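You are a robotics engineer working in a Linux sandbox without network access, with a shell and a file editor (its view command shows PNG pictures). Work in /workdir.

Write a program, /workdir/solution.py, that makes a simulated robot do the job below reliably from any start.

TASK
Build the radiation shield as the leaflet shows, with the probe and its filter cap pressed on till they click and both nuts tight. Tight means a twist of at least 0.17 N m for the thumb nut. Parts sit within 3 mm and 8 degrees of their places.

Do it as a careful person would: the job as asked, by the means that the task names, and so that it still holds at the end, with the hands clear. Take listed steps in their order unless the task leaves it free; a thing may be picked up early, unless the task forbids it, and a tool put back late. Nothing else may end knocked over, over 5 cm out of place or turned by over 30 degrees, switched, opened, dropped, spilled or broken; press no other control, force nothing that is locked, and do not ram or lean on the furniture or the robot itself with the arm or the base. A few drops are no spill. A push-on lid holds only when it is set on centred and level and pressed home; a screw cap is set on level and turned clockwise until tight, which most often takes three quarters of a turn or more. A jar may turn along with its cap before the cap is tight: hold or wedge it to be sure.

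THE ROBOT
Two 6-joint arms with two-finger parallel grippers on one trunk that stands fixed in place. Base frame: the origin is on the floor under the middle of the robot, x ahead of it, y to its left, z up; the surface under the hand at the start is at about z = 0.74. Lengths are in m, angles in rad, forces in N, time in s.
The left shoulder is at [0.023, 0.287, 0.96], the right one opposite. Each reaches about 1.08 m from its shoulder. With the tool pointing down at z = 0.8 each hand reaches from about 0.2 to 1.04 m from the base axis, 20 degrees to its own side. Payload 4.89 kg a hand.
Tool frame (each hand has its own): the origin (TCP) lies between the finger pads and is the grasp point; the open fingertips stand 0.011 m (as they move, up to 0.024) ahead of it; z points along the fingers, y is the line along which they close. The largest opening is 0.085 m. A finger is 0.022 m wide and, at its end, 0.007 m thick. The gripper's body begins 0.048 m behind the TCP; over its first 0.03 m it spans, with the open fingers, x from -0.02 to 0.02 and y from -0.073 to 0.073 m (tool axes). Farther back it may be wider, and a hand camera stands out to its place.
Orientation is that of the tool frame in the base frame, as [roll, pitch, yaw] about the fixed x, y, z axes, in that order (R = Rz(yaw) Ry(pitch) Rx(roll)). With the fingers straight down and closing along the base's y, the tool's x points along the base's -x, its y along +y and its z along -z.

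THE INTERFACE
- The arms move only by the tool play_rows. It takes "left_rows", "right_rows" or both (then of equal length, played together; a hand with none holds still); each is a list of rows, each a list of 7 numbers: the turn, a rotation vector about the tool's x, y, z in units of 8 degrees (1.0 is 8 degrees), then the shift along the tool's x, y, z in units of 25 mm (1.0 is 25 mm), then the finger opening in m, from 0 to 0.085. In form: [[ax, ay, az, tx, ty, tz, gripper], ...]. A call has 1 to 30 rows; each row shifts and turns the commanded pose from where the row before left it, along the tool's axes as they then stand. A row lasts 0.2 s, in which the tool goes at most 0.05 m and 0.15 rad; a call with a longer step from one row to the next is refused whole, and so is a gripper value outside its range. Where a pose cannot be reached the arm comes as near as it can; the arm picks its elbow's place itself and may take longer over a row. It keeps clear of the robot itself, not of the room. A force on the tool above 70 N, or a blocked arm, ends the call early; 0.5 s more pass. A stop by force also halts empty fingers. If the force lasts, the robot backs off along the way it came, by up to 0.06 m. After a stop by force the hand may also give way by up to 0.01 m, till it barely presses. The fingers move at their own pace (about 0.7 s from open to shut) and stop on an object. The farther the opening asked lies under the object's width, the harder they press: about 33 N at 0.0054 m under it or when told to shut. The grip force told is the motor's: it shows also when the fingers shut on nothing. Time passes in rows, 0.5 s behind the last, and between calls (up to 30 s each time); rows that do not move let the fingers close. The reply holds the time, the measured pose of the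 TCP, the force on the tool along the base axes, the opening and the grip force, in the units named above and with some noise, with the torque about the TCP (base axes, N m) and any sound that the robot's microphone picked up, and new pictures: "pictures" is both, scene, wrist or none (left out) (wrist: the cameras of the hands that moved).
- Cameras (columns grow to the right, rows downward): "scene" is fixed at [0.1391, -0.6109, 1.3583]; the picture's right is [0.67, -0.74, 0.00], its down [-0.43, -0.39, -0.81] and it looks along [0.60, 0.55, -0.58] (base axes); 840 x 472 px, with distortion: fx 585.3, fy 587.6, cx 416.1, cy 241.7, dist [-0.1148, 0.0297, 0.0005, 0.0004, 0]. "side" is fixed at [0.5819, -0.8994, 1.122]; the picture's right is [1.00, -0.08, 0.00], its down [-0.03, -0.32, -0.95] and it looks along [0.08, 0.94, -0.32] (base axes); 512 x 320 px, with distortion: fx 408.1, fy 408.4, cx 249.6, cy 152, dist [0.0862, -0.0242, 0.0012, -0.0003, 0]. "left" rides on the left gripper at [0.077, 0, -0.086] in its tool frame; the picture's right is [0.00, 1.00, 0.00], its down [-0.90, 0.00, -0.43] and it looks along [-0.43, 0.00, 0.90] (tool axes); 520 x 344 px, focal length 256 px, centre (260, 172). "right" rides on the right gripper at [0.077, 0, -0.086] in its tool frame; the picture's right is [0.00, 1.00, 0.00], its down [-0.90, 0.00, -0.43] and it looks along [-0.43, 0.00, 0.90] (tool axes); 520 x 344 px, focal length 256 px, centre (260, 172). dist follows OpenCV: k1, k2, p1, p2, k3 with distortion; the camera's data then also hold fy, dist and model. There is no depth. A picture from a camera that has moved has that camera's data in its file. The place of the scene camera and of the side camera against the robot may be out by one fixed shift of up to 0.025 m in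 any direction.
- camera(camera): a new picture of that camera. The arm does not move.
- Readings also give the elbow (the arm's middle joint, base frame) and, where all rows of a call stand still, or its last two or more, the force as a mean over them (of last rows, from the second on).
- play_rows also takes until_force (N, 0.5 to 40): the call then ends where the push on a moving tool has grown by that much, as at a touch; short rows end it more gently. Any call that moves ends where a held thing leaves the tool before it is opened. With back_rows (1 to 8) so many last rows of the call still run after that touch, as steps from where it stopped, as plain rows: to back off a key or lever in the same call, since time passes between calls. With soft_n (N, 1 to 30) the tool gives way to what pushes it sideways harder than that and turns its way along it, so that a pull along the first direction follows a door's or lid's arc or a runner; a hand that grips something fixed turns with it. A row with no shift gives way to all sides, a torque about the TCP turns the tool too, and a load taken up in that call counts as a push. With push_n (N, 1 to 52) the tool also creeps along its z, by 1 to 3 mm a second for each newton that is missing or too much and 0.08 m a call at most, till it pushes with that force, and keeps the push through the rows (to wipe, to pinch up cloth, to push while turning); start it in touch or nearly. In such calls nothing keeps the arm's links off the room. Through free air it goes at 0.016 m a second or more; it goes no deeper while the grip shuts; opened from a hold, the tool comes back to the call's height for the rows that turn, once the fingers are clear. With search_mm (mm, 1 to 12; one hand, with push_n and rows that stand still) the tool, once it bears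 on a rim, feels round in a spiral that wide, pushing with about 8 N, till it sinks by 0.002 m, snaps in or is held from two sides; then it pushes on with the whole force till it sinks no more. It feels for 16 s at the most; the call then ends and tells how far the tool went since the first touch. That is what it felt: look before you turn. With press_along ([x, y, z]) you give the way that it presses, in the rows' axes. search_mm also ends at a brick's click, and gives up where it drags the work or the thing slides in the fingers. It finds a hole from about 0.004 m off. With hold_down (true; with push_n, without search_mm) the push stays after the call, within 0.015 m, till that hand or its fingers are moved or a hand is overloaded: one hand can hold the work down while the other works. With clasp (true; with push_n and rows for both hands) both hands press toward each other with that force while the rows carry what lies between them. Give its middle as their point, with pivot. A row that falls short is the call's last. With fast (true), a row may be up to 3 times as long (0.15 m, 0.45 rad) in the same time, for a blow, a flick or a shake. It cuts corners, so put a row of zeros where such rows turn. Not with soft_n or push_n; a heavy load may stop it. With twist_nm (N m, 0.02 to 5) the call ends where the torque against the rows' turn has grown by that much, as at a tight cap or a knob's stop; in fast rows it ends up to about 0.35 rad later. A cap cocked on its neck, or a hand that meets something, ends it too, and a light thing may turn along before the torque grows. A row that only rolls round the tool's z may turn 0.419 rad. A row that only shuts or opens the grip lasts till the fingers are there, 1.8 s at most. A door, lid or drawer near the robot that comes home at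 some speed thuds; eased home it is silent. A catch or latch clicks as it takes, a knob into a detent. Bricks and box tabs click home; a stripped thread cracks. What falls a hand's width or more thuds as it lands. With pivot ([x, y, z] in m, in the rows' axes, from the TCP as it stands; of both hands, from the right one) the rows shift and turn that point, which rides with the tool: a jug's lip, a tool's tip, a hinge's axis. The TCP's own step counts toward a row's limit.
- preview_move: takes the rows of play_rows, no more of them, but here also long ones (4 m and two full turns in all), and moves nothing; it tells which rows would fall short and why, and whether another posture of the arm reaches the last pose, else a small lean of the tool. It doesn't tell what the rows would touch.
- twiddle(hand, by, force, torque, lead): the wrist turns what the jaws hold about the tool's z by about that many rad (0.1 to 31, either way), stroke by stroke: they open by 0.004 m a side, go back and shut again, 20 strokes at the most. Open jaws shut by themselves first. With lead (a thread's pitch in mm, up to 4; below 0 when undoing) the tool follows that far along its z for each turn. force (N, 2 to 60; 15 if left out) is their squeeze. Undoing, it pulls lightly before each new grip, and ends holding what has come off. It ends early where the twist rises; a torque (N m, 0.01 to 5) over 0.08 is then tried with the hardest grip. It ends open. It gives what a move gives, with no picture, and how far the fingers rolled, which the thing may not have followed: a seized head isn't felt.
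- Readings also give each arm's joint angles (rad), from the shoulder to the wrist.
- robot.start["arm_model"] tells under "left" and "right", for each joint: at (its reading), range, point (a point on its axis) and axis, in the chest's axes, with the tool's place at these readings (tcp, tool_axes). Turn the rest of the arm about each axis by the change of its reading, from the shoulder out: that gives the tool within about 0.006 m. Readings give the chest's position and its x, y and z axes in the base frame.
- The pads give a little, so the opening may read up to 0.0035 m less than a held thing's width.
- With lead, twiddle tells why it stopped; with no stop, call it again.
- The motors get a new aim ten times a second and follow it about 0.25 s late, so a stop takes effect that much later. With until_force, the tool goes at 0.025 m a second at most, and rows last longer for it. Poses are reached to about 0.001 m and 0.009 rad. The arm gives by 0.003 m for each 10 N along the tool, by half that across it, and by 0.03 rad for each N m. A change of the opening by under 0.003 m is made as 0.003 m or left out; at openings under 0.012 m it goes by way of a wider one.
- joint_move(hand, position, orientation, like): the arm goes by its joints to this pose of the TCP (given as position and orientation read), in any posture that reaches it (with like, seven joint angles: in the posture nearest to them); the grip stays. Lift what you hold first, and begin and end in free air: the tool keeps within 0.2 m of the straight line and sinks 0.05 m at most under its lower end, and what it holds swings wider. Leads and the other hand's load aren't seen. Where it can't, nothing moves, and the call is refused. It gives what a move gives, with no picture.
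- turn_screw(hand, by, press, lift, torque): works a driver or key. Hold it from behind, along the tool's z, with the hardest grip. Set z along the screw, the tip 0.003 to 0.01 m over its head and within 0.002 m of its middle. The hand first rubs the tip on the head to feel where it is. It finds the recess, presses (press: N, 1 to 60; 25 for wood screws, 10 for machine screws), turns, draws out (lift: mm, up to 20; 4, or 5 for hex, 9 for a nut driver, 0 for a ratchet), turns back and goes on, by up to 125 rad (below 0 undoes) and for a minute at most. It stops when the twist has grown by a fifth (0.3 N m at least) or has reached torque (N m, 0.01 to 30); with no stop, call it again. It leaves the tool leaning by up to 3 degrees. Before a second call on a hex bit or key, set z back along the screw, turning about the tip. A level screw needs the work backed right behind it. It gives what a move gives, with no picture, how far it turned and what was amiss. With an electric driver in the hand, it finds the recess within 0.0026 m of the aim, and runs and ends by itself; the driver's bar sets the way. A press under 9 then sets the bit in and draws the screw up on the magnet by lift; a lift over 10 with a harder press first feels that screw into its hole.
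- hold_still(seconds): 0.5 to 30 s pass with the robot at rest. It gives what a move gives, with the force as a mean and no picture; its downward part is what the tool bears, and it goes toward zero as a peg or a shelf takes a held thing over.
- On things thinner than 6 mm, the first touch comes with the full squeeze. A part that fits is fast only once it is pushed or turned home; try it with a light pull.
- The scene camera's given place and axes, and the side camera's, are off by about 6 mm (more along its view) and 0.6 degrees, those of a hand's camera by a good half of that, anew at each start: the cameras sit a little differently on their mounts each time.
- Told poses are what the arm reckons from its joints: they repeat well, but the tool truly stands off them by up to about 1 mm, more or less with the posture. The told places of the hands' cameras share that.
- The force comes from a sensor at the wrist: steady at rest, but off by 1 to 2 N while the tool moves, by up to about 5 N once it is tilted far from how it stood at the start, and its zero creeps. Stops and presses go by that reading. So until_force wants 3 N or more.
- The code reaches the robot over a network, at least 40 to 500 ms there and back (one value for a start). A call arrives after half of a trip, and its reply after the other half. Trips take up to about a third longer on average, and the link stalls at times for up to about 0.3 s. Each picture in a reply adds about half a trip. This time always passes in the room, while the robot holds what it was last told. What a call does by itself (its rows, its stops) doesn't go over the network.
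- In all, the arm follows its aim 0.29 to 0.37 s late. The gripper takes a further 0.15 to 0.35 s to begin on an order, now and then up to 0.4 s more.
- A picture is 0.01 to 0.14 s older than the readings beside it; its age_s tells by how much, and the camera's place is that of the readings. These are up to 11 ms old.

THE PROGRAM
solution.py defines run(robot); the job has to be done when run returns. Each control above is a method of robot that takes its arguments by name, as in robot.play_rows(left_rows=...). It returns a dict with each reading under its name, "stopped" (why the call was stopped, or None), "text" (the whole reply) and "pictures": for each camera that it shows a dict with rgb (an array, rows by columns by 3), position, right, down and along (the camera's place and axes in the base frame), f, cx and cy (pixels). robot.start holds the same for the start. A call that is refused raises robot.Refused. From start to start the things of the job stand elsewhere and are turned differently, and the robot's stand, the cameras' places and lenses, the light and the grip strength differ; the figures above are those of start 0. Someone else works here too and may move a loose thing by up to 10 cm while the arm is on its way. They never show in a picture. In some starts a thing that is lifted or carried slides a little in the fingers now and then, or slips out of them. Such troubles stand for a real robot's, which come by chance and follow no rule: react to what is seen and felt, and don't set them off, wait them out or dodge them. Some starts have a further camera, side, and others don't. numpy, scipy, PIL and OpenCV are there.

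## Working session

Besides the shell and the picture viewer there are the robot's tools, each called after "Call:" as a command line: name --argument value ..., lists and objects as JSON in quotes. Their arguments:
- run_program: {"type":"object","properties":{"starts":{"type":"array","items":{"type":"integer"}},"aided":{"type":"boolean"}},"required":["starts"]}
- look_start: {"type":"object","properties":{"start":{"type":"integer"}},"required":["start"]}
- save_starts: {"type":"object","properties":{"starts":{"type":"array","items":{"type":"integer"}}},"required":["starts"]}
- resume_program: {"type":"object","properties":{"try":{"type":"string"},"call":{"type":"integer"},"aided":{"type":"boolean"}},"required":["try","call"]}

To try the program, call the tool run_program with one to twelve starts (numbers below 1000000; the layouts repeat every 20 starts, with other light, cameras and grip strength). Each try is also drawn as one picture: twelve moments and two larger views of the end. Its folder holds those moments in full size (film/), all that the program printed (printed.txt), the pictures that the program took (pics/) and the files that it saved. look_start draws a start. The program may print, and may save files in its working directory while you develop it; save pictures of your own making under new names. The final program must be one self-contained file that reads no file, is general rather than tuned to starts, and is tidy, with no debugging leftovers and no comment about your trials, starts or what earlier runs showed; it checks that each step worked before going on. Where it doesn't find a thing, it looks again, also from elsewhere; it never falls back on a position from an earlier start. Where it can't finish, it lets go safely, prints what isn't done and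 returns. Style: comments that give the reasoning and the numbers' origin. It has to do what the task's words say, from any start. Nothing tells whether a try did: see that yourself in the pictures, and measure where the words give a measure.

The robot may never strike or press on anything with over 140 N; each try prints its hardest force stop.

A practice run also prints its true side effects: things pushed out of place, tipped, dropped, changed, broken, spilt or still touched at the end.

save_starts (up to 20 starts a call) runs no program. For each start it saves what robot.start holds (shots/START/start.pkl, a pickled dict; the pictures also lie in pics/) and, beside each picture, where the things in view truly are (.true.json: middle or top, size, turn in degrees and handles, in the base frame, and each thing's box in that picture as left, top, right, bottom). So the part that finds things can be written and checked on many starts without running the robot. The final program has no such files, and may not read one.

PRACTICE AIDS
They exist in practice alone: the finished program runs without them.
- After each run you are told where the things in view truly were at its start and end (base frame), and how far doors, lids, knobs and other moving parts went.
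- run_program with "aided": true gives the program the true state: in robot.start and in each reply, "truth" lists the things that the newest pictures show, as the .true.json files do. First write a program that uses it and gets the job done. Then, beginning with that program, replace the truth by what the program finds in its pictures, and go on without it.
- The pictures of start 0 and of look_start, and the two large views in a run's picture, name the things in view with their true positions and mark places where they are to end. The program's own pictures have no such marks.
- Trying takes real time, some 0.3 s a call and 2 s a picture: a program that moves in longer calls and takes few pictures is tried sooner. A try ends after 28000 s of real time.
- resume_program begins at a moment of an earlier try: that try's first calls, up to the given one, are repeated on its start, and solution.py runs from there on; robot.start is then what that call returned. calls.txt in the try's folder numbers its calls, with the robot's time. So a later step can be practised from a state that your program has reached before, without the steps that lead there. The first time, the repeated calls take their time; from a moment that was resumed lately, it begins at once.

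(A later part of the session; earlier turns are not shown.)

```bash
cd /workdir && cat src/40_views.py src/50_bench.py
```

```text
# ---------------------------------------------------------------------------------------------
# Pictures
# ---------------------------------------------------------------------------------------------

def grown(image, radius):
    """The image with each cell raised to the highest value within the radius."""
    a = np.arange(-int(radius), int(radius) + 1)
    return cv2.dilate(image, np.uint8(np.hypot(*np.meshgrid(a, a)) <= radius + 0.3))


def gripper_boxes(opening):
    """Boxes (low corner, high corner) round the fingers, their links and the palm, in tool axes."""
    y, z = opening / 2 / MM, fingertip(opening) / MM
    half = [((-11, y, z - 38), (11, y + 7.5, z)),
            ((-8, y, z - 40), (8, y + 14, z - 6)),
            ((-15, y + 4, z - 62), (15, y + 30, z - 40)),
            ((-20, 0, -100), (20, y / 4 + 65, -48))]
    mirrored = [((a[0], -b[1], a[2]), (b[0], -a[1], b[2])) for a, b in half]
    return np.array(half + mirrored) * MM


def colour_classes(tones):
    """Masks for the colours of the kit. The mat in the same picture cancels the colour cast."""
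    like_mat = tones[(tones[..., 1] > 0.08) & (abs(tones[..., 2]) < 0.2)]
    mat = np.median(like_mat, axis=0) if len(like_mat) > 3000 else (4.98, 0.13, 0.03)
    light, green, warm = np.moveaxis(tones - mat, 2, 0)
    neutral = (green < -0.06) & (abs(warm) < 0.22)
    masks = {"green": (green >= -0.06) & (abs(warm) < 0.22), "brass": warm > 0.27,
             "blue": warm < -0.22, "dark": neutral & (light < 0.03), "grey": neutral}
    return {name: np.uint8(mask) for name, mask in masks.items()}


class View:
    """A hand camera's picture with the pose it was taken from."""

    def __init__(self, arm):
        picture = arm.reply["pictures"][arm.side]
        # The camera's axes are told more finely than the tool's orientation.
        axes = turn(turn_vector(np.c_[picture["right"], picture["down"], picture["along"]]))
        self.arm, self.width = arm, arm.width
        self.told = Pose(arm.reading("position"), axes @ TOLD_MOUNT.R.T)
        self.rgb, self.f = picture["rgb"], picture["f"]
        self.centre = np.array([picture["cx"], picture["cy"]]) - 0.5
        # Logarithms make contrasts independent of the exposure. The channels are lightness, and
        # two hues that shadows leave alone: green against purple, and red against blue.
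        self.smooth = cv2.GaussianBlur(np.float32(self.rgb), (0, 0), 0.7)
        self.tones = np.log(self.smooth + 40) @ TONES
        self.colours = colour_classes(self.tones)
        self.place_camera()

    def place_camera(self):
        """Takes up the arm's calibration, and marks the pixels that the gripper leaves free."""
        self.tool = self.told.shifted(self.arm.bias)
        self.camera = self.tool @ self.arm.mount
        self.free = np.pad(np.ones(np.array(self.rgb.shape[:2]) - 6, np.uint8), 3)
        for box in gripper_boxes(self.width):
            corners = self.pixels(self.tool(list(itertools.product(*box.T))))
            cv2.fillConvexPoly(self.free, cv2.convexHull(np.int32(corners.round())), 0)

    def pixels(self, points):
        seen = self.camera.local(points)
        return self.centre + self.f * seen[..., :2] / np.maximum(seen[..., 2:], MM)

    def rays(self, pixels):
        return unit(np.c_[(pixels - self.centre) / self.f, np.ones(len(pixels))] @ self.camera.R.T)

    def shows(self, points):
        return sample(self.free, self.pixels(points), cv2.INTER_NEAREST) > 0

    def outline(self, thing, spacing):
        """Points on the thing's visible edges, with their pixels and normals in the picture."""
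        points, tangents = thing.shape.edges(thing.pose.local(self.camera.p), spacing)
        pixels = self.pixels(thing.pose(points))
        along = unit(self.pixels(thing.pose(points + 0.1 * MM * tangents)) - pixels)
        return thing.pose(points), pixels, along @ [[0, 1], [-1, 0]]

    def match(self, thing, reach, others):
        """Looks across each of the thing's edges, reach pixels each way, for the picture's edge.

        Returns the edge points, how their pixels follow a shift, their misses and their trust.
        """
        eye = self.camera.p
        distance = norm(thing.middle - eye)
        spacing = np.ceil(3 * distance / self.f / MM) * MM / 2        # about 1.5 pixels
        points, pixels, normals = self.outline(thing, spacing)
        seen = self.shows(points)
        for other in others:
            aside = norm(cross(other.middle - eye, thing.middle - eye)) / distance
            if other is not thing and aside < thing.shape.bulk + other.shape.bulk:
                seen &= ~other.shape.hides(other.pose.local(points), other.pose.local(eye))
        grain = max(1, self.f * MM / distance)
        reach = np.ceil(2 * reach * grain) / 2
        steps = np.arange(-reach - 1, reach + 1.01, 0.5)
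        profile = sample(self.smooth, pixels[:, None] + steps[:, None] * normals[:, None])
        profile = profile / (profile.mean(1, keepdims=True) + 40) @ TONES
        slope = norm((profile[:, 2:] - profile[:, :-2]) * TONE_WEIGHTS)
        before, peak, after = slope[:, :-2], slope[:, 1:-1], slope[:, 2:]
        peak = peak * ((peak >= before) & (peak > after))
        best = np.arange(len(points)), (peak * np.exp(-(steps[2:-2] / reach) ** 2)).argmax(1)
        before, peak, after = before[best], peak[best], after[best]
        miss = steps[2 + best[1]] + np.clip(
            0.25 * (after - before) / np.maximum(2 * peak - before - after, 1e-6), -0.25, 0.25)
        depth = self.camera.local(points)[:, 2:]
        follow = np.c_[self.f * normals, -((pixels - self.centre) * normals).sum(1)] / depth
        trust = np.clip((peak - 0.015) / 0.06, 0, 1)
        return points[seen], follow[seen] @ self.camera.R.T / grain, miss[seen] / grain, trust[seen]


TONES = np.float32([[1 / 3, -0.5, 1], [1 / 3, 1, 0], [1 / 3, -0.5, -1]])
TONE_WEIGHTS = np.float32([1, 1.5, 0.7])


def sample(image, pixels, method=cv2.INTER_CUBIC):
    """The image's values at an array of pixels; 0 outside it."""
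    flat = np.float32(pixels if pixels.ndim == 3 else pixels.reshape(1, -1, 2))
    return cv2.remap(image, flat, None, method).reshape(pixels.shape[:-1] + image.shape[2:])


# How far a fit may take a pose from its first guess: shifts along, then turns about x, y and z.
def leeway(*mm_then_degrees):
    return np.array(mm_then_degrees) * np.repeat([MM, DEG], 3)


SLIDING = leeway(3, 3, 0.001, 0.001, 0.001, 1)
RESTING = leeway(10, 10, 0.4, 0.3, 0.3, 30)
LEANING = leeway(10, 10, 3, 8, 8, 30)
MOUNTED = leeway(4, 4, 4, 0.5, 0.5, 0.5)


def in_range(thing, views):
    return [view for view in views if norm(thing.middle - view.camera.p) < 0.4
            and (abs(view.pixels(thing.middle) - view.centre) < view.centre).all()]


def fit(things, views, reaches, leeways=RESTING, others=(), arms=(), axes=np.eye(3)):
    """Moves the things, and the camera mounts of arms, till their edges lie on the pictures'.

    There is one Gauss-Newton step for each reach; edges that miss by much count little.
    """
    leeways = np.vstack([np.broadcast_to(leeways, (len(things), 6))] + [MOUNTED] * len(arms))
    stiffness, moved = leeways.ravel() ** -2.0, np.zeros(leeways.size)
    for reach in reaches:
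        normal, pull = np.diag(stiffness), -stiffness * moved
        for i, thing in enumerate(things):
            for view in in_range(thing, views):
                points, follow, miss, trust = view.match(thing, reach, others)
                rates, slots = [follow @ axes, np.cross(points - thing.middle, follow) @ axes], [i]
                if view.arm in arms:
                    rates += [-follow @ view.tool.R,
                              -np.cross(points - view.camera.p, follow) @ view.tool.R]
                    slots += [len(things) + arms.index(view.arm)]
                rates, slots = np.hstack(rates), (6 * np.c_[slots] + np.arange(6)).ravel()
                weighted = rates.T * trust / (1 + (3 * miss / reach) ** 2)
                normal[np.ix_(slots, slots)] += weighted @ rates
                pull[slots] += weighted @ miss
        step = np.linalg.solve(normal, pull)
        moved += step
        steps = step.reshape(-1, 2, 3)
        for thing, (shift, spin) in zip(things, steps @ axes.T):
            thing.pose = thing.pose.turned(turn(spin), thing.middle).shifted(shift)
        for arm, (shift, spin) in zip(arms, steps[len(things):]):
            arm.mount = Pose(arm.mount.p + shift, turn(spin) @ arm.mount.R)
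        for view in views if arms else ():
            view.place_camera()


def agreement(thing, views, others=()):
    """For each step along the thing's edges, how well the pictures bear it out, from 0 to 1."""
    matches = [view.match(thing, 1.5, others)[2:] for view in in_range(thing, views)]
    miss, trust = np.hstack(matches + [np.zeros((2, 3))])
    return trust * np.exp(-(miss / 0.7) ** 2)


def support(thing, views, others=()):
    return agreement(thing, views, others).mean()


def overlap(thing, views):
    """How well the thing's outline covers the patch of its colour, from 0 to 1."""
    common, either = 0, 1
    for view in in_range(thing, views):
        span = int(view.f * thing.shape.bulk / view.camera.local(thing.middle)[2]) + 4
        window = np.round(view.pixels(thing.middle)) + np.mgrid[-span:span, -span:span].T
        eye = thing.pose.local(view.camera.p)
        inside = thing.shape.hides(eye + view.rays(window.reshape(-1, 2)) @ thing.pose.R, eye)
        inside = np.uint8(inside.reshape(2 * span, 2 * span))
        free, coloured = (sample(mask, window, cv2.INTER_NEAREST)
                          for mask in (view.free, view.colours[thing.shape.colour]))
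        common += (free & inside & coloured).sum()
        either += (free & (inside | coloured & grown(inside, 4))).sum()
    return common / either
# ---------------------------------------------------------------------------------------------
# Finding the things on the bench
# ---------------------------------------------------------------------------------------------

# The table's height is given; the mat and the base plate on it are 10 mm thick each.
TABLE, MAT, BASE_TOP = 0.74, 0.75, 0.76
BASE_HALF = 72 * MM                       # the base plate with the rails round it

# The angles between its axis and the vertical at which each small thing can come to rest.
RESTING_LEANS = {SPACER: (0, 90), PROBE: (0, 90), CAP: (0, 90, 180), NUT: (0, 60, 90, 180),
                 RING: (0,)}


def resting(shape, point, lean, spin):
    """The shape at rest on the level of the point, with its middle over it."""
    thing = Thing(shape, Pose(R=turn(spin * UP) @ turn(lean * LEFT)))
    lowest = thing.pose(shape.skin(3 * MM))[:, 2].min()
    thing.pose.p[:] = np.subtract(point, [*thing.middle[:2], lowest])
    return thing


def peaks(image, least, apart):
    """The highest cells of an image that lie some cells apart, the highest first."""
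    image = image.copy()
    while image.max() > least:
        row, column = np.unravel_index(image.argmax(), image.shape)
        cv2.circle(image, (int(column), int(row)), apart, 0, cv2.FILLED)
        yield row, column


def blurred(image, sigma):
    return cv2.GaussianBlur(np.float32(image), (0, 0), sigma)


def nearest_views(point, views, count):
    views = [view for view in views if view.shows(point + 9 * MM * circle(0, 1)).all()]
    return sorted(views, key=lambda view: norm(view.camera.p - point))[:count]


def likeness(thing, views, others=()):
    """How much the pictures show this thing here, by edges and colour. A true one has over 0.35."""
    if thing.shape.colour == "grey":
        return support(thing, views, others)
    return support(thing, views, others) * np.sqrt(overlap(thing, views))


def rough_likeness(thing, shifts, views):
    """A quick measure like the last, which forgives 1.5 mm, for the thing at many shifts."""
    edges, colour, count = np.zeros((3, len(shifts)))
    skin = thing.pose(thing.shape.skin(6 * MM))
    for view in views:
        _, pixels, normals = view.outline(thing, 3 * MM)
        moves = (view.pixels(thing.middle + shifts) - view.pixels(thing.middle))[:, None]
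        across = normals * 1.5 * MM * view.f / norm(thing.middle - view.camera.p)
        one, other = (sample(view.tones, pixels + moves + side * across, cv2.INTER_LINEAR)
                      for side in (-1, 1))
        free = sample(view.free, pixels + moves, cv2.INTER_NEAREST)
        edges += (np.minimum(norm((one - other) * TONE_WEIGHTS) / 0.25, 1) * free).mean(1)
        colour += sample(view.colours[thing.shape.colour] & view.free, view.pixels(skin) + moves,
                         cv2.INTER_NEAREST).mean(1)
        count += free.mean(1)
    return edges * colour / (count + 0.1) ** 2


def evidence(disc, views):
    """The length of edge that a guess explains, less some of what it claims in vain."""
    return np.sum(agreement(disc, views) - 0.25)


def turn_to_holes(disc, views):
    """Spins a plate or the roof till its rod holes lie on the two darkest spots at their radius."""
    spins = [Pose(R=turn(a * UP)) for a in np.arange(-90, 90, 3) * DEG]
    holes = np.array([(disc.pose @ spin)(disc.shape.holes[:, (0, 1, 4)]) for spin in spins])
    darkness = np.zeros(len(spins))
    for view in in_range(disc, views):
        light = sample(view.tones, view.pixels(holes))[..., 0]
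        darkness += ((np.median(light) - light) * view.shows(holes)).sum(1)
    disc.pose = disc.pose @ spins[darkness.argmax()]


def settle_disc(guesses, views):
    """Fits the guesses, then the best of them as a plate and as the roof, either way up."""
    fit(guesses, views, (8, 6, 4, 3), LEANING)
    pose = max(guesses, key=lambda guess: evidence(guess, views)).pose
    # Turned over about this point, the skirt stays where it is.
    over = pose.turned(turn(np.pi * pose.R[:, 0]), pose(4.6 * MM * UP))
    discs = [Thing(shape, way) for shape in DISCS for way in (pose, over)]
    fit(discs, views, (4, 3, 2), LEANING)
    for disc in discs:
        turn_to_holes(disc, views)
    fit(discs, views, (2, 1.5), LEANING)
    return max(discs, key=lambda disc: evidence(disc, views))


def triangulated_features(views):
    """Points in space from the features that pairs of pictures share."""
    sift, seen, points = cv2.SIFT_create(contrastThreshold=0.025), [], [np.zeros((0, 3))]
    for view in views:
        keys, looks = sift.detectAndCompute(cv2.cvtColor(view.rgb, cv2.COLOR_RGB2GRAY), view.free)
        if len(keys) > 2:
            seen.append((view.camera.p, view.rays(cv2.KeyPoint_convert(keys)), looks))
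    for (a, a_rays, a_looks), (b, b_rays, b_looks) in itertools.combinations(seen, 2):
        pairs = [(m.queryIdx, m.trainIdx) for m, n in cv2.BFMatcher().knnMatch(a_looks, b_looks, 2)
                 if m.distance < 0.7 * n.distance]
        i, j = np.array(pairs, int).reshape(-1, 2).T
        across = np.cross(a_rays[i], b_rays[j])
        depth = (np.cross(b - a, b_rays[j]) * across).sum(1) / (norm(across) ** 2 + 1e-12)
        meet = (abs(unit(across) @ (b - a)) < 1.5 * MM) & (norm(across) > 0.15) & (depth > 0.1)
        points.append((a + depth[:, None] * a_rays[i])[meet])
    return np.vstack(points)


class Bench:
    """What is known of the bench. Maps of it are seen from above, in cells of 1 mm."""

    CELLS = (1000, 1400)

    def __init__(self, centre):
        self.mat, self.mat_half = Pose([*centre[:2], MAT]), np.zeros(2)
        self.corner = self.mat.p - np.array([*self.CELLS, 0]) * MM / 2
        self.grid = np.float32(self.place(np.dstack(np.indices(self.CELLS))))
        self.fixed = np.full(self.CELLS, TABLE, np.float32)    # heights of all that stays put
        self.open = np.zeros(self.CELLS, bool)                 # where loose things can lie
        self.base = None
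        self.loose, self.built = [], []

    @property
    def things(self):
        return [self.base] + self.built + self.loose

    def place(self, cells):
        return self.corner + np.asarray(cells) @ np.eye(2, 3) * MM

    def cells(self, points):
        cells = np.rint((points - self.corner)[..., :2] / MM).astype(int)
        return tuple(np.moveaxis(np.clip(cells, 0, np.array(self.CELLS) - 1), -1, 0))

    def within(self, pose, half):
        return (abs(pose.local(self.grid)[..., :2]) < half).all(2)

    def mosaic(self, views, height):
        """The mean of the pictures' colour masks and lightness, cast on a level plane.

        Only what truly is at that height falls on the same cells from every side.
        """
        names = [*views[0].colours, "light"]
        total = np.zeros((*self.CELLS, len(names) + 1), np.float32)
        for view in views:
            rows, columns = self.cells(view.camera.p + np.array([[-0.28], [0.28]]))
            window = np.s_[rows[0]:rows[1], columns[0]:columns[1]]
            points = self.grid[window] + (height - MAT) * UP
            layers = np.dstack([*view.colours.values(), view.tones[..., 0], view.free])
            way = points - view.camera.p
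            steep = np.clip(1 - (norm(way[..., :2]) / way[..., 2]) ** 4, 0, 1)
            total[window] += steep[..., None] * sample(
                layers * view.free[..., None], view.pixels(points), cv2.INTER_LINEAR)
        return dict(zip(names, np.moveaxis(total / (total[..., -1:] + 1e-3), 2, 0)))

    def spot_discs(self, views):
        """Rough places of the plates and the roof: rings of edges that all face one centre."""
        down, across = np.gradient(blurred(self.mosaic(views, MAT + 5 * MM)["light"], 2.5))
        slope = down + 1j * across
        facing = slope ** 2 / (abs(slope) ** 2 + 0.004 ** 2)
        offset = np.add.outer(np.arange(-62, 63), 1j * np.arange(-62, 63))
        ring = np.exp(2j * np.angle(offset) - ((abs(offset) - PLATE.radius / MM) / 3) ** 2)
        response = sum(cv2.filter2D(part(facing), -1, part(ring) / abs(ring).sum())
                       for part in (np.real, np.imag))
        return [Thing(PLATE, Pose(self.place(cell))) for cell in peaks(response, 0.55, 60)]

    def find_mat(self, views):
        """Finds the mat's outline, and gives the map of where it is bare."""
        green = self.mosaic(views, MAT)["green"] > 0.8
        _, patches, stats, _ = cv2.connectedComponentsWithStats(np.uint8(green))
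        green = patches == 1 + stats[1:, cv2.CC_STAT_AREA].argmax()
        box = self.place(cv2.boxPoints(cv2.minAreaRect(np.argwhere(blurred(green, 4) > 0.5))))
        self.mat = Pose(box.mean(0), turn(wrap(bearing(box[1] - box[0]), np.pi / 2) * UP))
        self.mat_half = self.mat.local(box).max(0)[:2] + MM
        return green

    def find_base(self, views, bare):
        """The base hides the widest patch of the mat, and its socket is the dark spot in that."""
        hidden = np.uint8(self.within(self.mat, self.mat_half) & ~bare)
        depth = cv2.distanceTransform(hidden, cv2.DIST_L2, 5)
        light = blurred(self.mosaic(views, BASE_TOP + 9 * MM)["light"], 7)
        middle = np.where(depth > depth.max() - 8, light, np.inf)
        socket = self.place(np.unravel_index(middle.argmin(), self.CELLS)) + (BASE_TOP - MAT) * UP
        guesses = [Thing(BASE, Pose(socket, self.mat.R @ turn(a * UP))) for a in (0, np.pi / 2)]
        fit(guesses, views, (6, 5, 4, 3, 2, 1.5))
        self.base = max(guesses, key=lambda guess: support(guess, views))

    def chart_fixtures(self, views):
        """Maps the heights of the mat, the base plate, the leaflet and any bulky clutter."""
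        self.fixed[self.within(self.mat, self.mat_half)] = MAT
        self.fixed[self.within(self.base.pose, BASE_HALF)] = BASE_TOP + MM
        # A wide warm patch beside or behind the mat is no part of the kit, but a rag or the like.
        clutter = blurred(self.mosaic(views, MAT + 0.02)["brass"], 20) > 0.45
        clutter = grown(np.uint8(clutter & (self.mat.local(self.grid)[..., 0] > -0.1)), 20) > 0
        self.fixed[clutter] = TABLE + 0.08
        # The table ends 35 mm before the mat and 170 mm beside it.
        table = self.within(self.mat.shifted(0.045 * AHEAD), self.mat_half + (0.08, 0.165))
        self.open = table & ~clutter & (norm((self.grid - self.base.pose.p)[..., :2]) > 16 * MM)
        # The leaflet leans behind the mat: it is the plane through most of the raised features.
        points = triangulated_features(views)
        points = points[(points[:, 2] > MAT + 0.02) & (self.mat.local(points)[:, 0] > 0.14)]
        if len(points) < 30:
            raise Trouble("the leaflet was not found")
        trios = np.random.default_rng(0).choice(points, (400, 3))
        on_plane = [abs((points - a) @ unit(cross(b - a, c - a))) < 3 * MM for a, b, c in trios
                    if norm(cross(b - a, c - a)) > 1e-3]
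        points = points[max(on_plane, key=np.sum)]
        *slope, offset = np.linalg.lstsq(np.c_[points[:, 1:], np.ones(len(points))], points[:, 0],
                                         rcond=None)[0]
        height = (self.grid[..., 0] - slope[0] * self.grid[..., 1] - offset) / slope[1]
        along = unit([slope[0], 1, 0])
        ends = np.percentile(points @ along, (0.5, 99.5)) + (-0.05, 0.05)
        leaflet = (self.grid @ along > ends[0]) & (self.grid @ along < ends[1])
        self.fixed[leaflet] = np.clip(height, self.fixed, TABLE + 0.32)[leaflet]
        self.open &= ~(leaflet & (height > TABLE))

    def resting_guesses(self, shape, point, views, heights):
        """Every way that the shape may rest near the point, each at its best place, with a score."""
        spots = point + np.mgrid[-16:17:1.6, -16:17:1.6, 0:1].reshape(3, -1).T * MM
        ground = heights[self.cells(spots)]
        free = self.open[self.cells(spots)] & ~self.taken(spots)
        steps = np.round(ground / (5 * MM))
        levels = [np.median(ground[steps == step]) for step in np.unique(steps)
                  if np.mean(free & (steps == step)) > 0.1]
        for level, lean in itertools.product(levels, RESTING_LEANS[shape]):
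            places = spots[free & (abs(ground - level) < 3 * MM)]
            spins = range(0, 180 if shape is SPACER else 360, 15) if lean % 180 else [0]
            for spin in spins if len(places) else ():
                guess = resting(shape, [*point[:2], level], lean * DEG, spin * DEG)
                scores = rough_likeness(guess, places - point, views)
                guess.pose = guess.pose.shifted(places[scores.argmax()] - point)
                yield scores.max(), (shape, lean), guess

    def identify(self, point, shapes, views, heights):
        """The shape and pose that best explain what the pictures show at the point, if any do."""
        views, others = nearest_views(point, views, 4), self.things
        kinds = {}
        scored = [entry for shape in shapes
                  for entry in self.resting_guesses(shape, point, views, heights)]
        for score, kind, guess in sorted(scored, key=lambda entry: -entry[0]):
            if score > 0.25:
                kinds.setdefault(kind, []).append(guess)
        guesses = [guess for kind in kinds.values() for guess in kind[:4]]
        if not guesses or len(views) < 2:
            return None
        fit(guesses, views, (4, 3, 2, 1.5), others=others)
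        level = max(guesses, key=lambda guess: likeness(guess, views, others))
        # It may also lean on the mat's edge or on a neighbour, but that has to show clearly.
        leaning = level.shifted(0)
        fit([leaning], views, (4, 3, 2, 2, 1.5), LEANING, others)
        scores = likeness(level, views, others), likeness(leaning, views, others) - 0.06
        best = (level, leaning)[np.argmax(scores)]
        apart = all(norm(best.middle - other.middle) > 11 * MM for other in others
                    if other.shape not in DISCS)
        # The base's shadows and rails look much like spacers, and the kit has only so many things.
        doubtful = (abs(self.base.pose.local(best.middle)[:2]).max() < BASE_HALF
                    or sum(other.shape is best.shape for other in others) >= KIT[best.shape])
        return best if max(scores) > (0.45 if doubtful else 0.3) and apart else None

    def identify_disc(self, rough, views):
        """The plate or roof at a rough place, either way up, if the pictures bear it out."""
        views = nearest_views(rough.middle, views, 5)
        best = settle_disc([rough.shifted(0)], views)
        if support(best, views) < 0.55:
            # After a fall it may lie on the bare table, or lean on something.
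            ways = circle(0, 1)[::2]
            guesses = [rough.shifted(0.012 * UP).turned(20 * DEG * way) for way in ways]
            guesses += [rough.shifted(0.016 * way - 0.005 * UP) for way in [0 * UP, *ways]]
            other = settle_disc(guesses, views)
            best = max(best, other, key=lambda disc: evidence(disc, views))
        return best if support(best, views) > 0.3 else None

    def heights(self, things):
        """The map of the fixtures with these things on it."""
        heights = self.fixed.copy()
        for thing in things:
            points = thing.pose(thing.shape.skin(0.7 * MM))
            np.maximum.at(heights, self.cells(points), np.float32(points[:, 2]))
        return heights

    def taken(self, points):
        """Whether each point lies within 4 mm of a small thing that is known, seen from above."""
        skins = [t.pose(t.shape.skin(4 * MM)) for t in self.things
                 if t.shape not in DISCS and norm(t.pose.p - points[0]) < 0.12]
        near = norm((np.vstack(skins + [np.zeros((0, 3))])[:, None] - points)[..., :2]) < 4.5 * MM
        return near.any(0)

    def find_loose(self, views, centre, radius):
        """Lists anew the loose things within the radius of the centre, the plainest first."""
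        def inside(point, margin=0.0):
            return norm((point - centre)[:2]) < radius + margin

        self.loose = [thing for thing in self.loose if not inside(thing.middle)
                      or len(nearest_views(thing.middle, views, 2)) < 2]
        for disc in self.spot_discs(views):
            known = [self.base.pose.p] + [t.middle for t in self.loose if t.shape in DISCS]
            if inside(disc.middle, 0.02) and norm(disc.middle - known).min() > 0.05:
                self.loose += filter(None, [self.identify_disc(disc, views)])
        ground = self.heights(thing for thing in self.things if thing.shape in DISCS)
        # 2 mm over the mat cuts through every small thing, on the mat or on the table beside it.
        maps = self.mosaic(views, MAT + 2 * MM)
        clear_mat = self.open & (grown(np.uint8(abs(ground - MAT) > MM), 9) == 0)
        built = [thing.shape for thing in self.built]
        for colour, shapes, where in (("blue", [PROBE], self.open), ("brass", [CAP, NUT], self.open),
                                      ("grey", [SPACER, RING], clear_mat),
                                      ("dark", [SPACER, RING], self.open)):
            shapes = [shape for shape in shapes if built.count(shape) < KIT[shape]]
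            spots = (blurred(maps[colour], 3.5) - blurred(maps[colour], 16)) * where
            barren = []
            for point in map(self.place, peaks(spots, 0.3, 5)):
                if (inside(point, 0.012) and all(norm(point - p) > 0.014 for p in barren)
                        and not self.taken(point[None])[0]):
                    if thing := self.identify(point, shapes, views, ground):
                        self.loose.append(thing)
                    else:
                        barren.append(point)
```

```bash
cd /workdir && cat src/60_plans.py src/70_robot.py
```

```text
# ---------------------------------------------------------------------------------------------
# Planning grips and ways
# ---------------------------------------------------------------------------------------------

def box_points(boxes, spacing):
    """Points all over the faces of boxes."""
    points = []
    for low, high in boxes:
        steps = [np.linspace(a, b, int((b - a) / spacing) + 2) for a, b in zip(low, high)]
        grid = np.stack(np.meshgrid(*steps), -1).reshape(-1, 3)
        points.append(grid[((grid == low) | (grid == high)).any(1)])
    return np.vstack(points)


@functools.lru_cache(maxsize=None)
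def finger_points(*openings):
    return np.vstack([box_points(gripper_boxes(w)[[0, 1, 4, 5]], 3 * MM) for w in openings])


@functools.lru_cache(maxsize=None)
def body_points(opening):
    """The links and palm, the camera, the connector opposite, and the round body behind them."""
    fittings = np.array([((30, -24, -125), (100, 24, -78)), ((-60, -18, -130), (-30, 18, -85))])
    barrel = [0.039 * circle(0.039, 0.01) - back * UP for back in np.arange(0.095, 0.25, 0.015)]
    return np.vstack([box_points([*gripper_boxes(opening)[[2, 3, 6, 7]], *fittings * MM], 0.01),
                      *barrel])


# The underside of a ball that holds a joint of the wrist; the forearm's end is the stoutest.
JOINT = 0.066 * np.vstack([np.cos(a) * circle(np.cos(a), 0.4) - np.sin(a) * UP
                           for a in np.linspace(0, np.pi / 2, 5)])


class Room:
    """The free room over the bench, without the thing that is being handled."""

    def __init__(self, bench, without=None):
        self.bench = bench
        self.heights = {0: bench.heights(thing for thing in bench.things if thing is not without)}

    def gap(self, points, margin):
        """How far the points stand over all that lies within the margin (mm) to their sides."""
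        if margin not in self.heights:
            self.heights[margin] = grown(self.heights[0], margin)
        return (points[:, 2] - self.heights[margin][self.bench.cells(points)]).min()

    def arm_gap(self, arm, pose, opening, margin):
        joints = arm.wrist(pose.p, pose.z)[1]
        forearm = joints[2] + 0.12 * unit(arm.shoulder + 0.15 * UP - joints[2])
        balls = np.linspace(joints, [*joints[1:], forearm], 3, False).reshape(-1, 1, 3) + JOINT
        return self.gap(np.vstack([pose(body_points(opening)), *balls]), margin)

    def admits(self, arm, pose, width, opening, margin):
        """Whether the hand has room at the pose to open and close between two widths."""
        return (self.gap(pose(finger_points(width, opening)), margin) > 1.5 * MM
                and arm.reaches(pose) and self.arm_gap(arm, pose, opening, 6) > 5 * MM)

    def headroom(self, arm, pose, load=None):
        """How far the hand and its load are over the least height for quick moves."""
        width = round(arm.width, 3)
        points = [finger_points(width)] + ([load.pose(load.shape.skin(6 * MM))] if load else [])
        points = pose(np.vstack(points))
        # Someone may have laid a thing where the mat was bare.
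        return min(self.gap(points, 15), points[:, 2].min() - MAT - 0.01,
                   self.arm_gap(arm, pose, width, 15)) - 0.02

    def route(self, arm, goal, load=None):
        """Poses that take the hand up, over all that is in its way, and down to the goal."""
        # Close to its own shoulder the arm cannot pass, so it may have to swing wide.
        middle = (arm.aim.p + goal.p) / 2
        outward = bearing(middle - arm.shoulder)
        wide = Pose([*(arm.shoulder + 0.48 * heading(outward))[:2], middle[2] + 0.04],
                    tool_axes(outward))
        ways = [arm.path(arm.aim, goal), arm.path(arm.aim, wide) + arm.path(wide, goal)]
        way = [arm.aim] + min(ways, key=lambda way: sum(not arm.reaches(pose) for pose in way))
        needs = [max(pose.p[2] - self.headroom(arm, pose, load)
                     for pose in [a] + arm.path(a, b, 0.015, 0.07)) for a, b in zip(way, way[1:])]
        # A load is carried low and at half speed, so that it doesn't tumble far if it slips.
        heights, step = [pose.p[2] for pose in way], (0.022, 0.12) if load else (0.049, 0.148)
        if load:
            heights[1:-1] = [pose.p[2] * (not arm.reaches(Pose([*pose.p[:2], need], pose.R)))
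                             for pose, need in zip(way[1:-1], needs)]
        levels = np.max([heights, [0] + needs, needs + [0]], axis=0)
        levels = np.minimum(np.maximum.accumulate(levels), np.maximum.accumulate(levels[::-1])[::-1])
        way = [Pose([*pose.p[:2], level], pose.R) for pose, level in zip(way, levels)]
        # The arm follows late and would cut the two corners, so each takes a row of its own.
        way = [arm.aim, way[0], *way, way[-1], goal]
        return [pose for a, b in zip(way, way[1:]) for pose in arm.path(a, b, *step)]


# Where a part may go: its possible poses, the height over them at which it meets its rod or socket,
# and how far over them it may be let go, to slide the rest of the way.
Seat = collections.namedtuple("Seat", "poses entry slide", defaults=(0.0, 0.0))


def spun(pose, count):
    return [pose @ Pose(R=turn(a * UP)) for a in np.linspace(0, 2 * np.pi, count, False)]


def grips(thing):
    """The ways to take a thing, each as its cost, the tool's pose and the width between the pads.

    A grip is the better, the more of the wall lies within the pads and the less the hand tilts.
    """
    offset, width, low, high = SKIRT if thing.shape is ROOF and thing.overturned else thing.shape.wall
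    axis = thing.pose.z
    if abs(axis[2]) > 0.9 or thing.shape in DISCS:
        closings = [(pose.R[:, 0], width) for pose in spun(thing.pose, 24)]
        down = axis if thing.overturned else -axis
    else:
        closings = [(side * unit(cross(UP, axis)), width) for side in (-1, 1)]
        closings += [(side * axis, thing.shape.height) for side in (-1, 1) if abs(axis[2]) < 0.25]
        down = -UP
    tilts = [0] if thing.shape in DISCS else [0, -15, 15, -25, 25, -35, 35, -45, 45]
    for (y, span), tilt in itertools.product(closings, tilts):
        z = turn(tilt * DEG * y) @ unit(down - (down @ y) * y)
        axes = np.stack([cross(y, z), y, z], axis=1)
        by_ends = abs(y @ axis) > 0.5
        wall = np.linspace(low - high, high - low, 9)[:, None] / 2 * axis @ axes
        centre = thing.middle if by_ends else thing.pose((low + high) / 2 * UP)
        # A plate held between its holes shows one of them to the camera, and takes pushes evenly.
        awkward = 0.5 * by_ends + (abs(y @ thing.pose.R[:, 1]) if offset else 0)
        for aside, depth in itertools.product([0] if offset else [0, -3, 3, -6, 6], range(12)):
            shift = np.array([aside, 0, -depth]) * MM
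            within = np.minimum(-(wall + shift)[:, 2], 11 * MM - abs(wall + shift)[:, 0])
            hold = np.clip(within / (2.5 * MM), 0, 1).mean()
            cost = 3 * (1 - hold) ** 2 + 0.04 * abs(aside) + 0.01 * abs(tilt) + 0.02 * depth + awkward
            for out in {-offset, offset} if hold > 0.25 else ():
                place = centre + out * y - axes @ shift - fingertip(span) * z
                yield cost, Pose(place, axes), span


# How snugly the fingers may go in: the gap at each pad, the margin (mm) round them, and the cost.
SNUGNESS = ((5 * MM, 4, 0), (4 * MM, 2, 0.6), (2.5 * MM, 1, 1.5))

# How far each pad draws back to let a thing go.
RELEASE = 4 * MM

# A relay is the plan by which the other hand takes the thing over at the goal.
Plan = collections.namedtuple("Plan", "arm thing pick width opening seat goal drop relay",
                              defaults=[None])


def handy_goals(arm, pick, grip, seat):
    """The seat's poses that the arm can give to a thing held so, each with the cost of its turns."""
    for goal in seat.poses:
        tool = goal @ grip
        if tool.z[2] < -0.2 and arm.reaches(tool.shifted((seat.entry + 0.04) * UP)):
            swivel = abs(arm.roll(tool) - arm.roll(pick)) + 2 * angle_between(tool.z, pick.z)
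            yield 0.1 * (swivel + abs(arm.roll(tool))), goal


def placings(room, arm, grip, width, seat, goals):
    """Those of the goals at which the hand has room: cost, goal, and the height to let go at."""
    for cost, goal in goals:
        drops = np.linspace(seat.slide, 0, int(seat.slide / (2.5 * MM)) + 1)
        drops = list(itertools.takewhile(lambda drop: room.admits(
            arm, (goal @ grip).shifted(drop * UP), width, width + 2 * RELEASE, 2), drops))
        if drops:
            yield cost + 20 * drops[-1], goal, drops[-1]


@functools.lru_cache(maxsize=4)
def ranked_grips(arm, thing):
    ranks = [(cost + 0.05 * abs(arm.roll(pick)), pick, width) for cost, pick, width in grips(thing)]
    return sorted([(cost + extra, pick, width, width + 2 * gap, margin)
                   for cost, pick, width in ranks for gap, margin, extra in SNUGNESS],
                  key=lambda option: option[0])


def make_plan(room, arm, thing, seat, wanted=lambda pick: True):
    """The best way for the arm to take the thing to the seat in one go, if there is any."""
    goals, misfits, hopeless = {}, collections.Counter(), set()
    for _, pick, width, opening, margin in ranked_grips(arm, thing):
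        # Grips with the same attitude differ by millimetres, so a few stand for all of them.
        attitude = pick.R.tobytes()
        if attitude not in goals:
            goals[attitude] = list(handy_goals(arm, pick, thing.pose.inverse() @ pick, seat))
        if (goals[attitude] and misfits[attitude] < 12 and pick not in hopeless and wanted(pick)
                and room.admits(arm, pick, width, opening, margin)
                and arm.reaches(pick.shifted(0.06 * UP))):
            grip = thing.pose.inverse() @ pick
            if ways := list(placings(room, arm, grip, width, seat, goals[attitude])):
                _, goal, drop = min(ways, key=lambda way: way[0])
                return Plan(arm, thing, pick, width, opening, seat, goal, drop)
            misfits[attitude] += 1
            hopeless.add(pick)
    return None


def free_spots(room, shape):
    """The places on the mat that are farthest from everything else, if they can take the shape."""
    room_round = cv2.distanceTransform(np.uint8(abs(room.heights[0] - MAT) < MM), cv2.DIST_L2, 5)
    cells = peaks(room_round, max(30, shape.radius / MM + 6), 80)
    return [room.bench.place(cell) for cell in itertools.islice(cells, 4)]


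def nearest_first(arms, thing):
    return sorted(arms, key=lambda arm: norm(arm.shoulder - thing.middle))


def plan_straight(room, arms, thing, seat):
    plans = (make_plan(room, arm, thing, seat) for arm in nearest_first(arms, thing))
    return next(filter(None, plans), None)


def plan_aside(room, arms, thing):
    """A plan to lay the thing, the same way up, where there is more room."""
    lean = angle_between(thing.pose.z, UP) / DEG
    lean = min(RESTING_LEANS.get(thing.shape, [0]), key=lambda rest: abs(rest - lean))
    poses = [resting(thing.shape, spot, lean * DEG, 0).pose for spot in free_spots(room, thing.shape)]
    # The turn about its own axis is kept, and with it the side that the hand comes from.
    twist = turn(-bearing(thing.pose.R[2] * (-1, -1, 1)) * UP)
    return plan_straight(room, arms, thing, Seat(
        [(pose @ Pose(R=twist)).turned(turn(spin * UP), pose.p)
         for pose in poses for spin in np.arange(0, 360, 45) * DEG]))


def plan_turning(room, arms, thing, seat):
    """A plan to lay the thing down anew, so that it can be taken to its seat from there."""
    for spot, lean, spin in itertools.product(free_spots(room, thing.shape), (90, 0, 60),
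                                              (90, 270, 0, 180, 45, 135, 225, 315)):
        if lean in RESTING_LEANS.get(thing.shape, [0]):
            there = resting(thing.shape, spot, lean * DEG, spin * DEG)
            rest = Seat(spun(there.pose, 24), slide=5 * MM)
            plan = make_plan(room, nearest_first(arms, thing)[0], thing, rest)
            if plan and plan_straight(room, arms, there, seat):
                return plan
    return None


def plan_handover(room, arms, disc):
    """A plan to right an overturned disc: the other hand takes it by its top and lays it down."""
    rest = Seat([pose for spot in free_spots(room, disc.shape) for pose in spun(Pose(spot), 8)])
    giver, taker = nearest_first(arms, disc)
    # Hands that face each other squarely would have their wrists straight, so they meet at a slant.
    for ahead, slant in itertools.product((0.45, 0.4, 0.5), (50, 130)):
        axes = tool_axes(giver.inward * slant * DEG, 77 * DEG)
        plan = make_plan(room, giver, disc, Seat(spun(Pose((ahead, 0, 1.06), axes), 12)))
        if plan:
            side = plan.goal.R @ (disc.pose.local(plan.pick.p) * (1, 1, 0))
            relay = make_plan(room, taker, Thing(disc.shape, plan.goal), rest, lambda pick: (
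                disc.shape is ROOF or (pick.p - plan.goal.p) @ unit(side) < -0.03))
            if relay:
                return plan._replace(relay=relay)
    return None


def plans(bench, arms, things, seat):
    """Plans, or None for each try, that bring one of the things nearer to the seat."""
    rooms = functools.lru_cache(maxsize=None)(lambda thing: Room(bench, thing))
    for thing in things:
        yield plan_straight(rooms(thing), arms, thing, seat)
    for thing in things:
        if thing.shape in DISCS and thing.overturned:
            yield plan_handover(rooms(thing), arms, thing)
        elif aside := plan_aside(rooms(thing), arms, thing):
            yield plan_turning(rooms(thing), arms, thing, seat) or aside
    # What is hemmed in is freed by laying a neighbour aside, but only one that is part of the kit.
    for thing in things:
        for neighbour in sorted(bench.loose, key=lambda other: spacing(thing, other)):
            if neighbour is not thing and neighbour.shape is not RING:
                if spacing(thing, neighbour) < 0.03:
                    yield plan_aside(rooms(neighbour), arms, neighbour)


def spacing(one, other):
    """The gap between two things, seen from above."""
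    a, b = (thing.pose(thing.shape.skin(6 * MM))[:, :2] for thing in (one, other))
    return norm(a[:, None] - b).min()
# ---------------------------------------------------------------------------------------------
# Looking and moving about the bench
# ---------------------------------------------------------------------------------------------

# Where each hand looks to survey its half of the bench: ahead of and beside the mat's middle, and
# the hand's turn. Pictures from 0.3 m span 0.6 by 0.3 m, so that each spot shows in three or more.
SURVEY = ((-0.06, 0.1, 0), (-0.06, 0.24, -40), (-0.06, 0.38, 40), (-0.06, 0.36, -40),
          (0.11, 0.36, -40), (0.11, 0.38, 40), (0.11, 0.24, -40), (0.11, 0.1, 0))


class Workshop:
    """The two arms and what they know of the bench."""

    def __init__(self, robot):
        self.robot = robot
        self.arms = [Arm(robot, "left"), Arm(robot, "right")]
        self.bench = None
        self.surveys = 0

    def make_way(self, arm):
        for other in self.arms:
            if other is not arm and norm(other.aim.p - other.parked.p) > 0.02:
                other.play(self.route(other, other.parked))

    def travel(self, arm, goal, load=None):
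        """Takes the hand to the goal with the other one out of its way, and gives its view there."""
        self.make_way(arm)
        for _ in range(3):
            arm.play(self.route(arm, goal, load) + [goal] * 2, pictures="wrist")
            if norm(arm.pose.p - goal.p) < 4 * MM and arm.side in arm.reply["pictures"]:
                return View(arm)
        arm.shunned.append(goal)
        raise Trouble("a pose was out of reach")

    def route(self, arm, goal, load=None):
        if self.bench is None:
            return arm.path(arm.aim, goal)
        return Room(self.bench).route(arm, goal, load)

    def look(self, arm, point, facing, slant, distance):
        """A view of the point along a line that slants from the vertical, or as near as can be."""
        room, poses = Room(self.bench), []
        for (flatter, farther), turned, tilt in itertools.product(
                ((1, 1), (0.7, 1.2), (0.3, 1.4)), np.arange(-90, 91, 30) * DEG, (0, 20 * DEG)):
            sight = np.sin(flatter * slant) * heading(facing) - np.cos(flatter * slant) * UP
            axes = tool_axes(facing + turned, tilt)
            pose = Pose(point - farther * distance * sight - axes @ arm.mount.p, axes)
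            right, down, along = sight @ axes @ arm.mount.R
            # The fingers fill the picture's lower third.
            if (abs(right) < 0.62 * along and -0.4 * along < down < 0.08 * along
                    and arm.reaches(pose) and room.headroom(arm, pose) > 0):
                poses.append((10 * farther + tilt + abs(arm.roll(pose) - arm.roll(arm.aim)), pose))
        return [self.travel(arm, pose) for _, pose in sorted(poses, key=lambda p: p[0])[:1]]

    def sweep(self, centre):
        """Views of the whole bench. Each sweep looks from other places than the one before."""
        views, turning = [], (-1) ** self.surveys
        self.surveys += 1
        for arm in self.arms:
            arm.opening = WIDEST
            for ahead, aside, facing in SURVEY:
                axes = tool_axes(-arm.inward * turning * facing * DEG)
                pose = arm.looking_at(centre + (ahead, -arm.inward * aside, 0), 0.3, axes)
                if arm.reaches(pose):
                    views.append(self.travel(arm, pose))
        return views

    def spot_mat(self):
        """The rough middle of the green mat, seen from high up and near the robot."""
        points = []
        for arm in self.arms:
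            arm.move(Pose((0.36, -0.22 * arm.inward, 1.12), tool_axes(0)), rest=2, pictures="wrist")
            view = View(arm)
            green = cv2.erode(view.colours["green"] & view.free, np.ones((7, 7)))
            rays = view.rays(np.argwhere(green)[:, ::-1])
            points.append(view.camera.p + rays * (MAT - view.camera.p[2]) / rays[:, 2:])
        if sum(map(len, points)) < 3000:
            raise Trouble("the mat was not found")
        return np.percentile(np.vstack(points), (0.3, 99.7), axis=0).mean(0)

    def circle_base(self, arm, base):
        """Close views from right over the base with the wrist at all its turns, and two slanted."""
        poses = [arm.rolled(base.pose((ROD_LENGTH + 0.05) * UP), -UP, roll * DEG)
                 for roll in range(-150, 151, 60)]
        outward = bearing(base.pose.p - arm.shoulder)
        poses += [arm.looking_at(base.middle, 0.25, tool_axes(outward + aside * DEG, 22 * DEG))
                  for aside in (-40, 40)]
        arm.move(poses[2].shifted(0.05 * UP))
        return [self.travel(arm, pose) for pose in poses if arm.reaches(pose)]

    def calibrate(self, bench, views):
        """Finds how each camera sits on its hand, and makes both arms agree on the base's place."""
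        bases = []
        for arm in self.arms:
            own = [view for view in views if view.arm is arm]
            base = Thing(BASE, Pose([*bench.base.pose.p[:2], BASE_TOP],
                                    turn(bearing(bench.base.pose.R[:, 0]) * UP)))
            discs = list(filter(None, (bench.identify_disc(d, own) for d in bench.spot_discs(own))))
            fit([base] + discs, own, (6, 5, 4, 3, 2, 2, 1.5, 1.5),
                [SLIDING] + [LEANING] * len(discs), arms=[arm])
            bases.append(base.pose.p)
        for arm, place in zip(self.arms, bases):
            arm.bias = np.mean(bases, axis=0) - place
        for view in views:
            view.place_camera()
        bench.base.pose = Pose(np.mean(bases, axis=0), base.pose.R)

    def explore(self):
        """Finds the mat, the base, the fixtures and the kit."""
        bench = Bench(self.spot_mat())
        views = self.sweep(bench.mat.p)
        # The big discs can be matched even while the cameras' places are still some mm out.
        for arm in self.arms:
            own = [view for view in views if view.arm is arm]
            fit(bench.spot_discs(own), own, (8, 6, 4, 3, 2, 1.5), LEANING, arms=[arm])
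        bench.find_base(views, bench.find_mat(views))
        for arm in reversed(self.arms):
            self.make_way(arm)
            views += self.circle_base(arm, bench.base)
        self.calibrate(bench, views)
        if support(bench.base, views) < 0.25:
            raise Trouble("the base was not found")
        bench.find_mat(views)
        bench.chart_fixtures(views)
        bench.find_loose(views, bench.mat.p, 1)
        self.bench = bench

    def survey(self):
        self.bench.find_loose(self.sweep(self.bench.mat.p), self.bench.mat.p, 1)

    def inspect(self, thing):
        """Looks closely at a thing and its neighbours, lists them anew, and gives the views."""
        arm, point = nearest_first(self.arms, thing)[0], thing.middle
        outward, distance = bearing(point - arm.shoulder), 0.155 + thing.shape.radius
        arm.opening = WIDEST
        # Which end is which shows only from the ends.
        lying = abs(thing.pose.z[2]) < 0.9
        facings = bearing(thing.pose.z) + np.r_[0, np.pi] if lying else outward + np.r_[-1.05, 1.05]
        views = [view for facing in facings
                 for view in self.look(arm, point, facing, 30 * DEG, distance)]
        if len(views) < 2:
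            views += self.look(arm, point, outward + np.pi, 20 * DEG, distance)
        if len(views) >= 2:
            self.bench.find_loose(views, point, 0.05 + thing.shape.radius)
        return views
```

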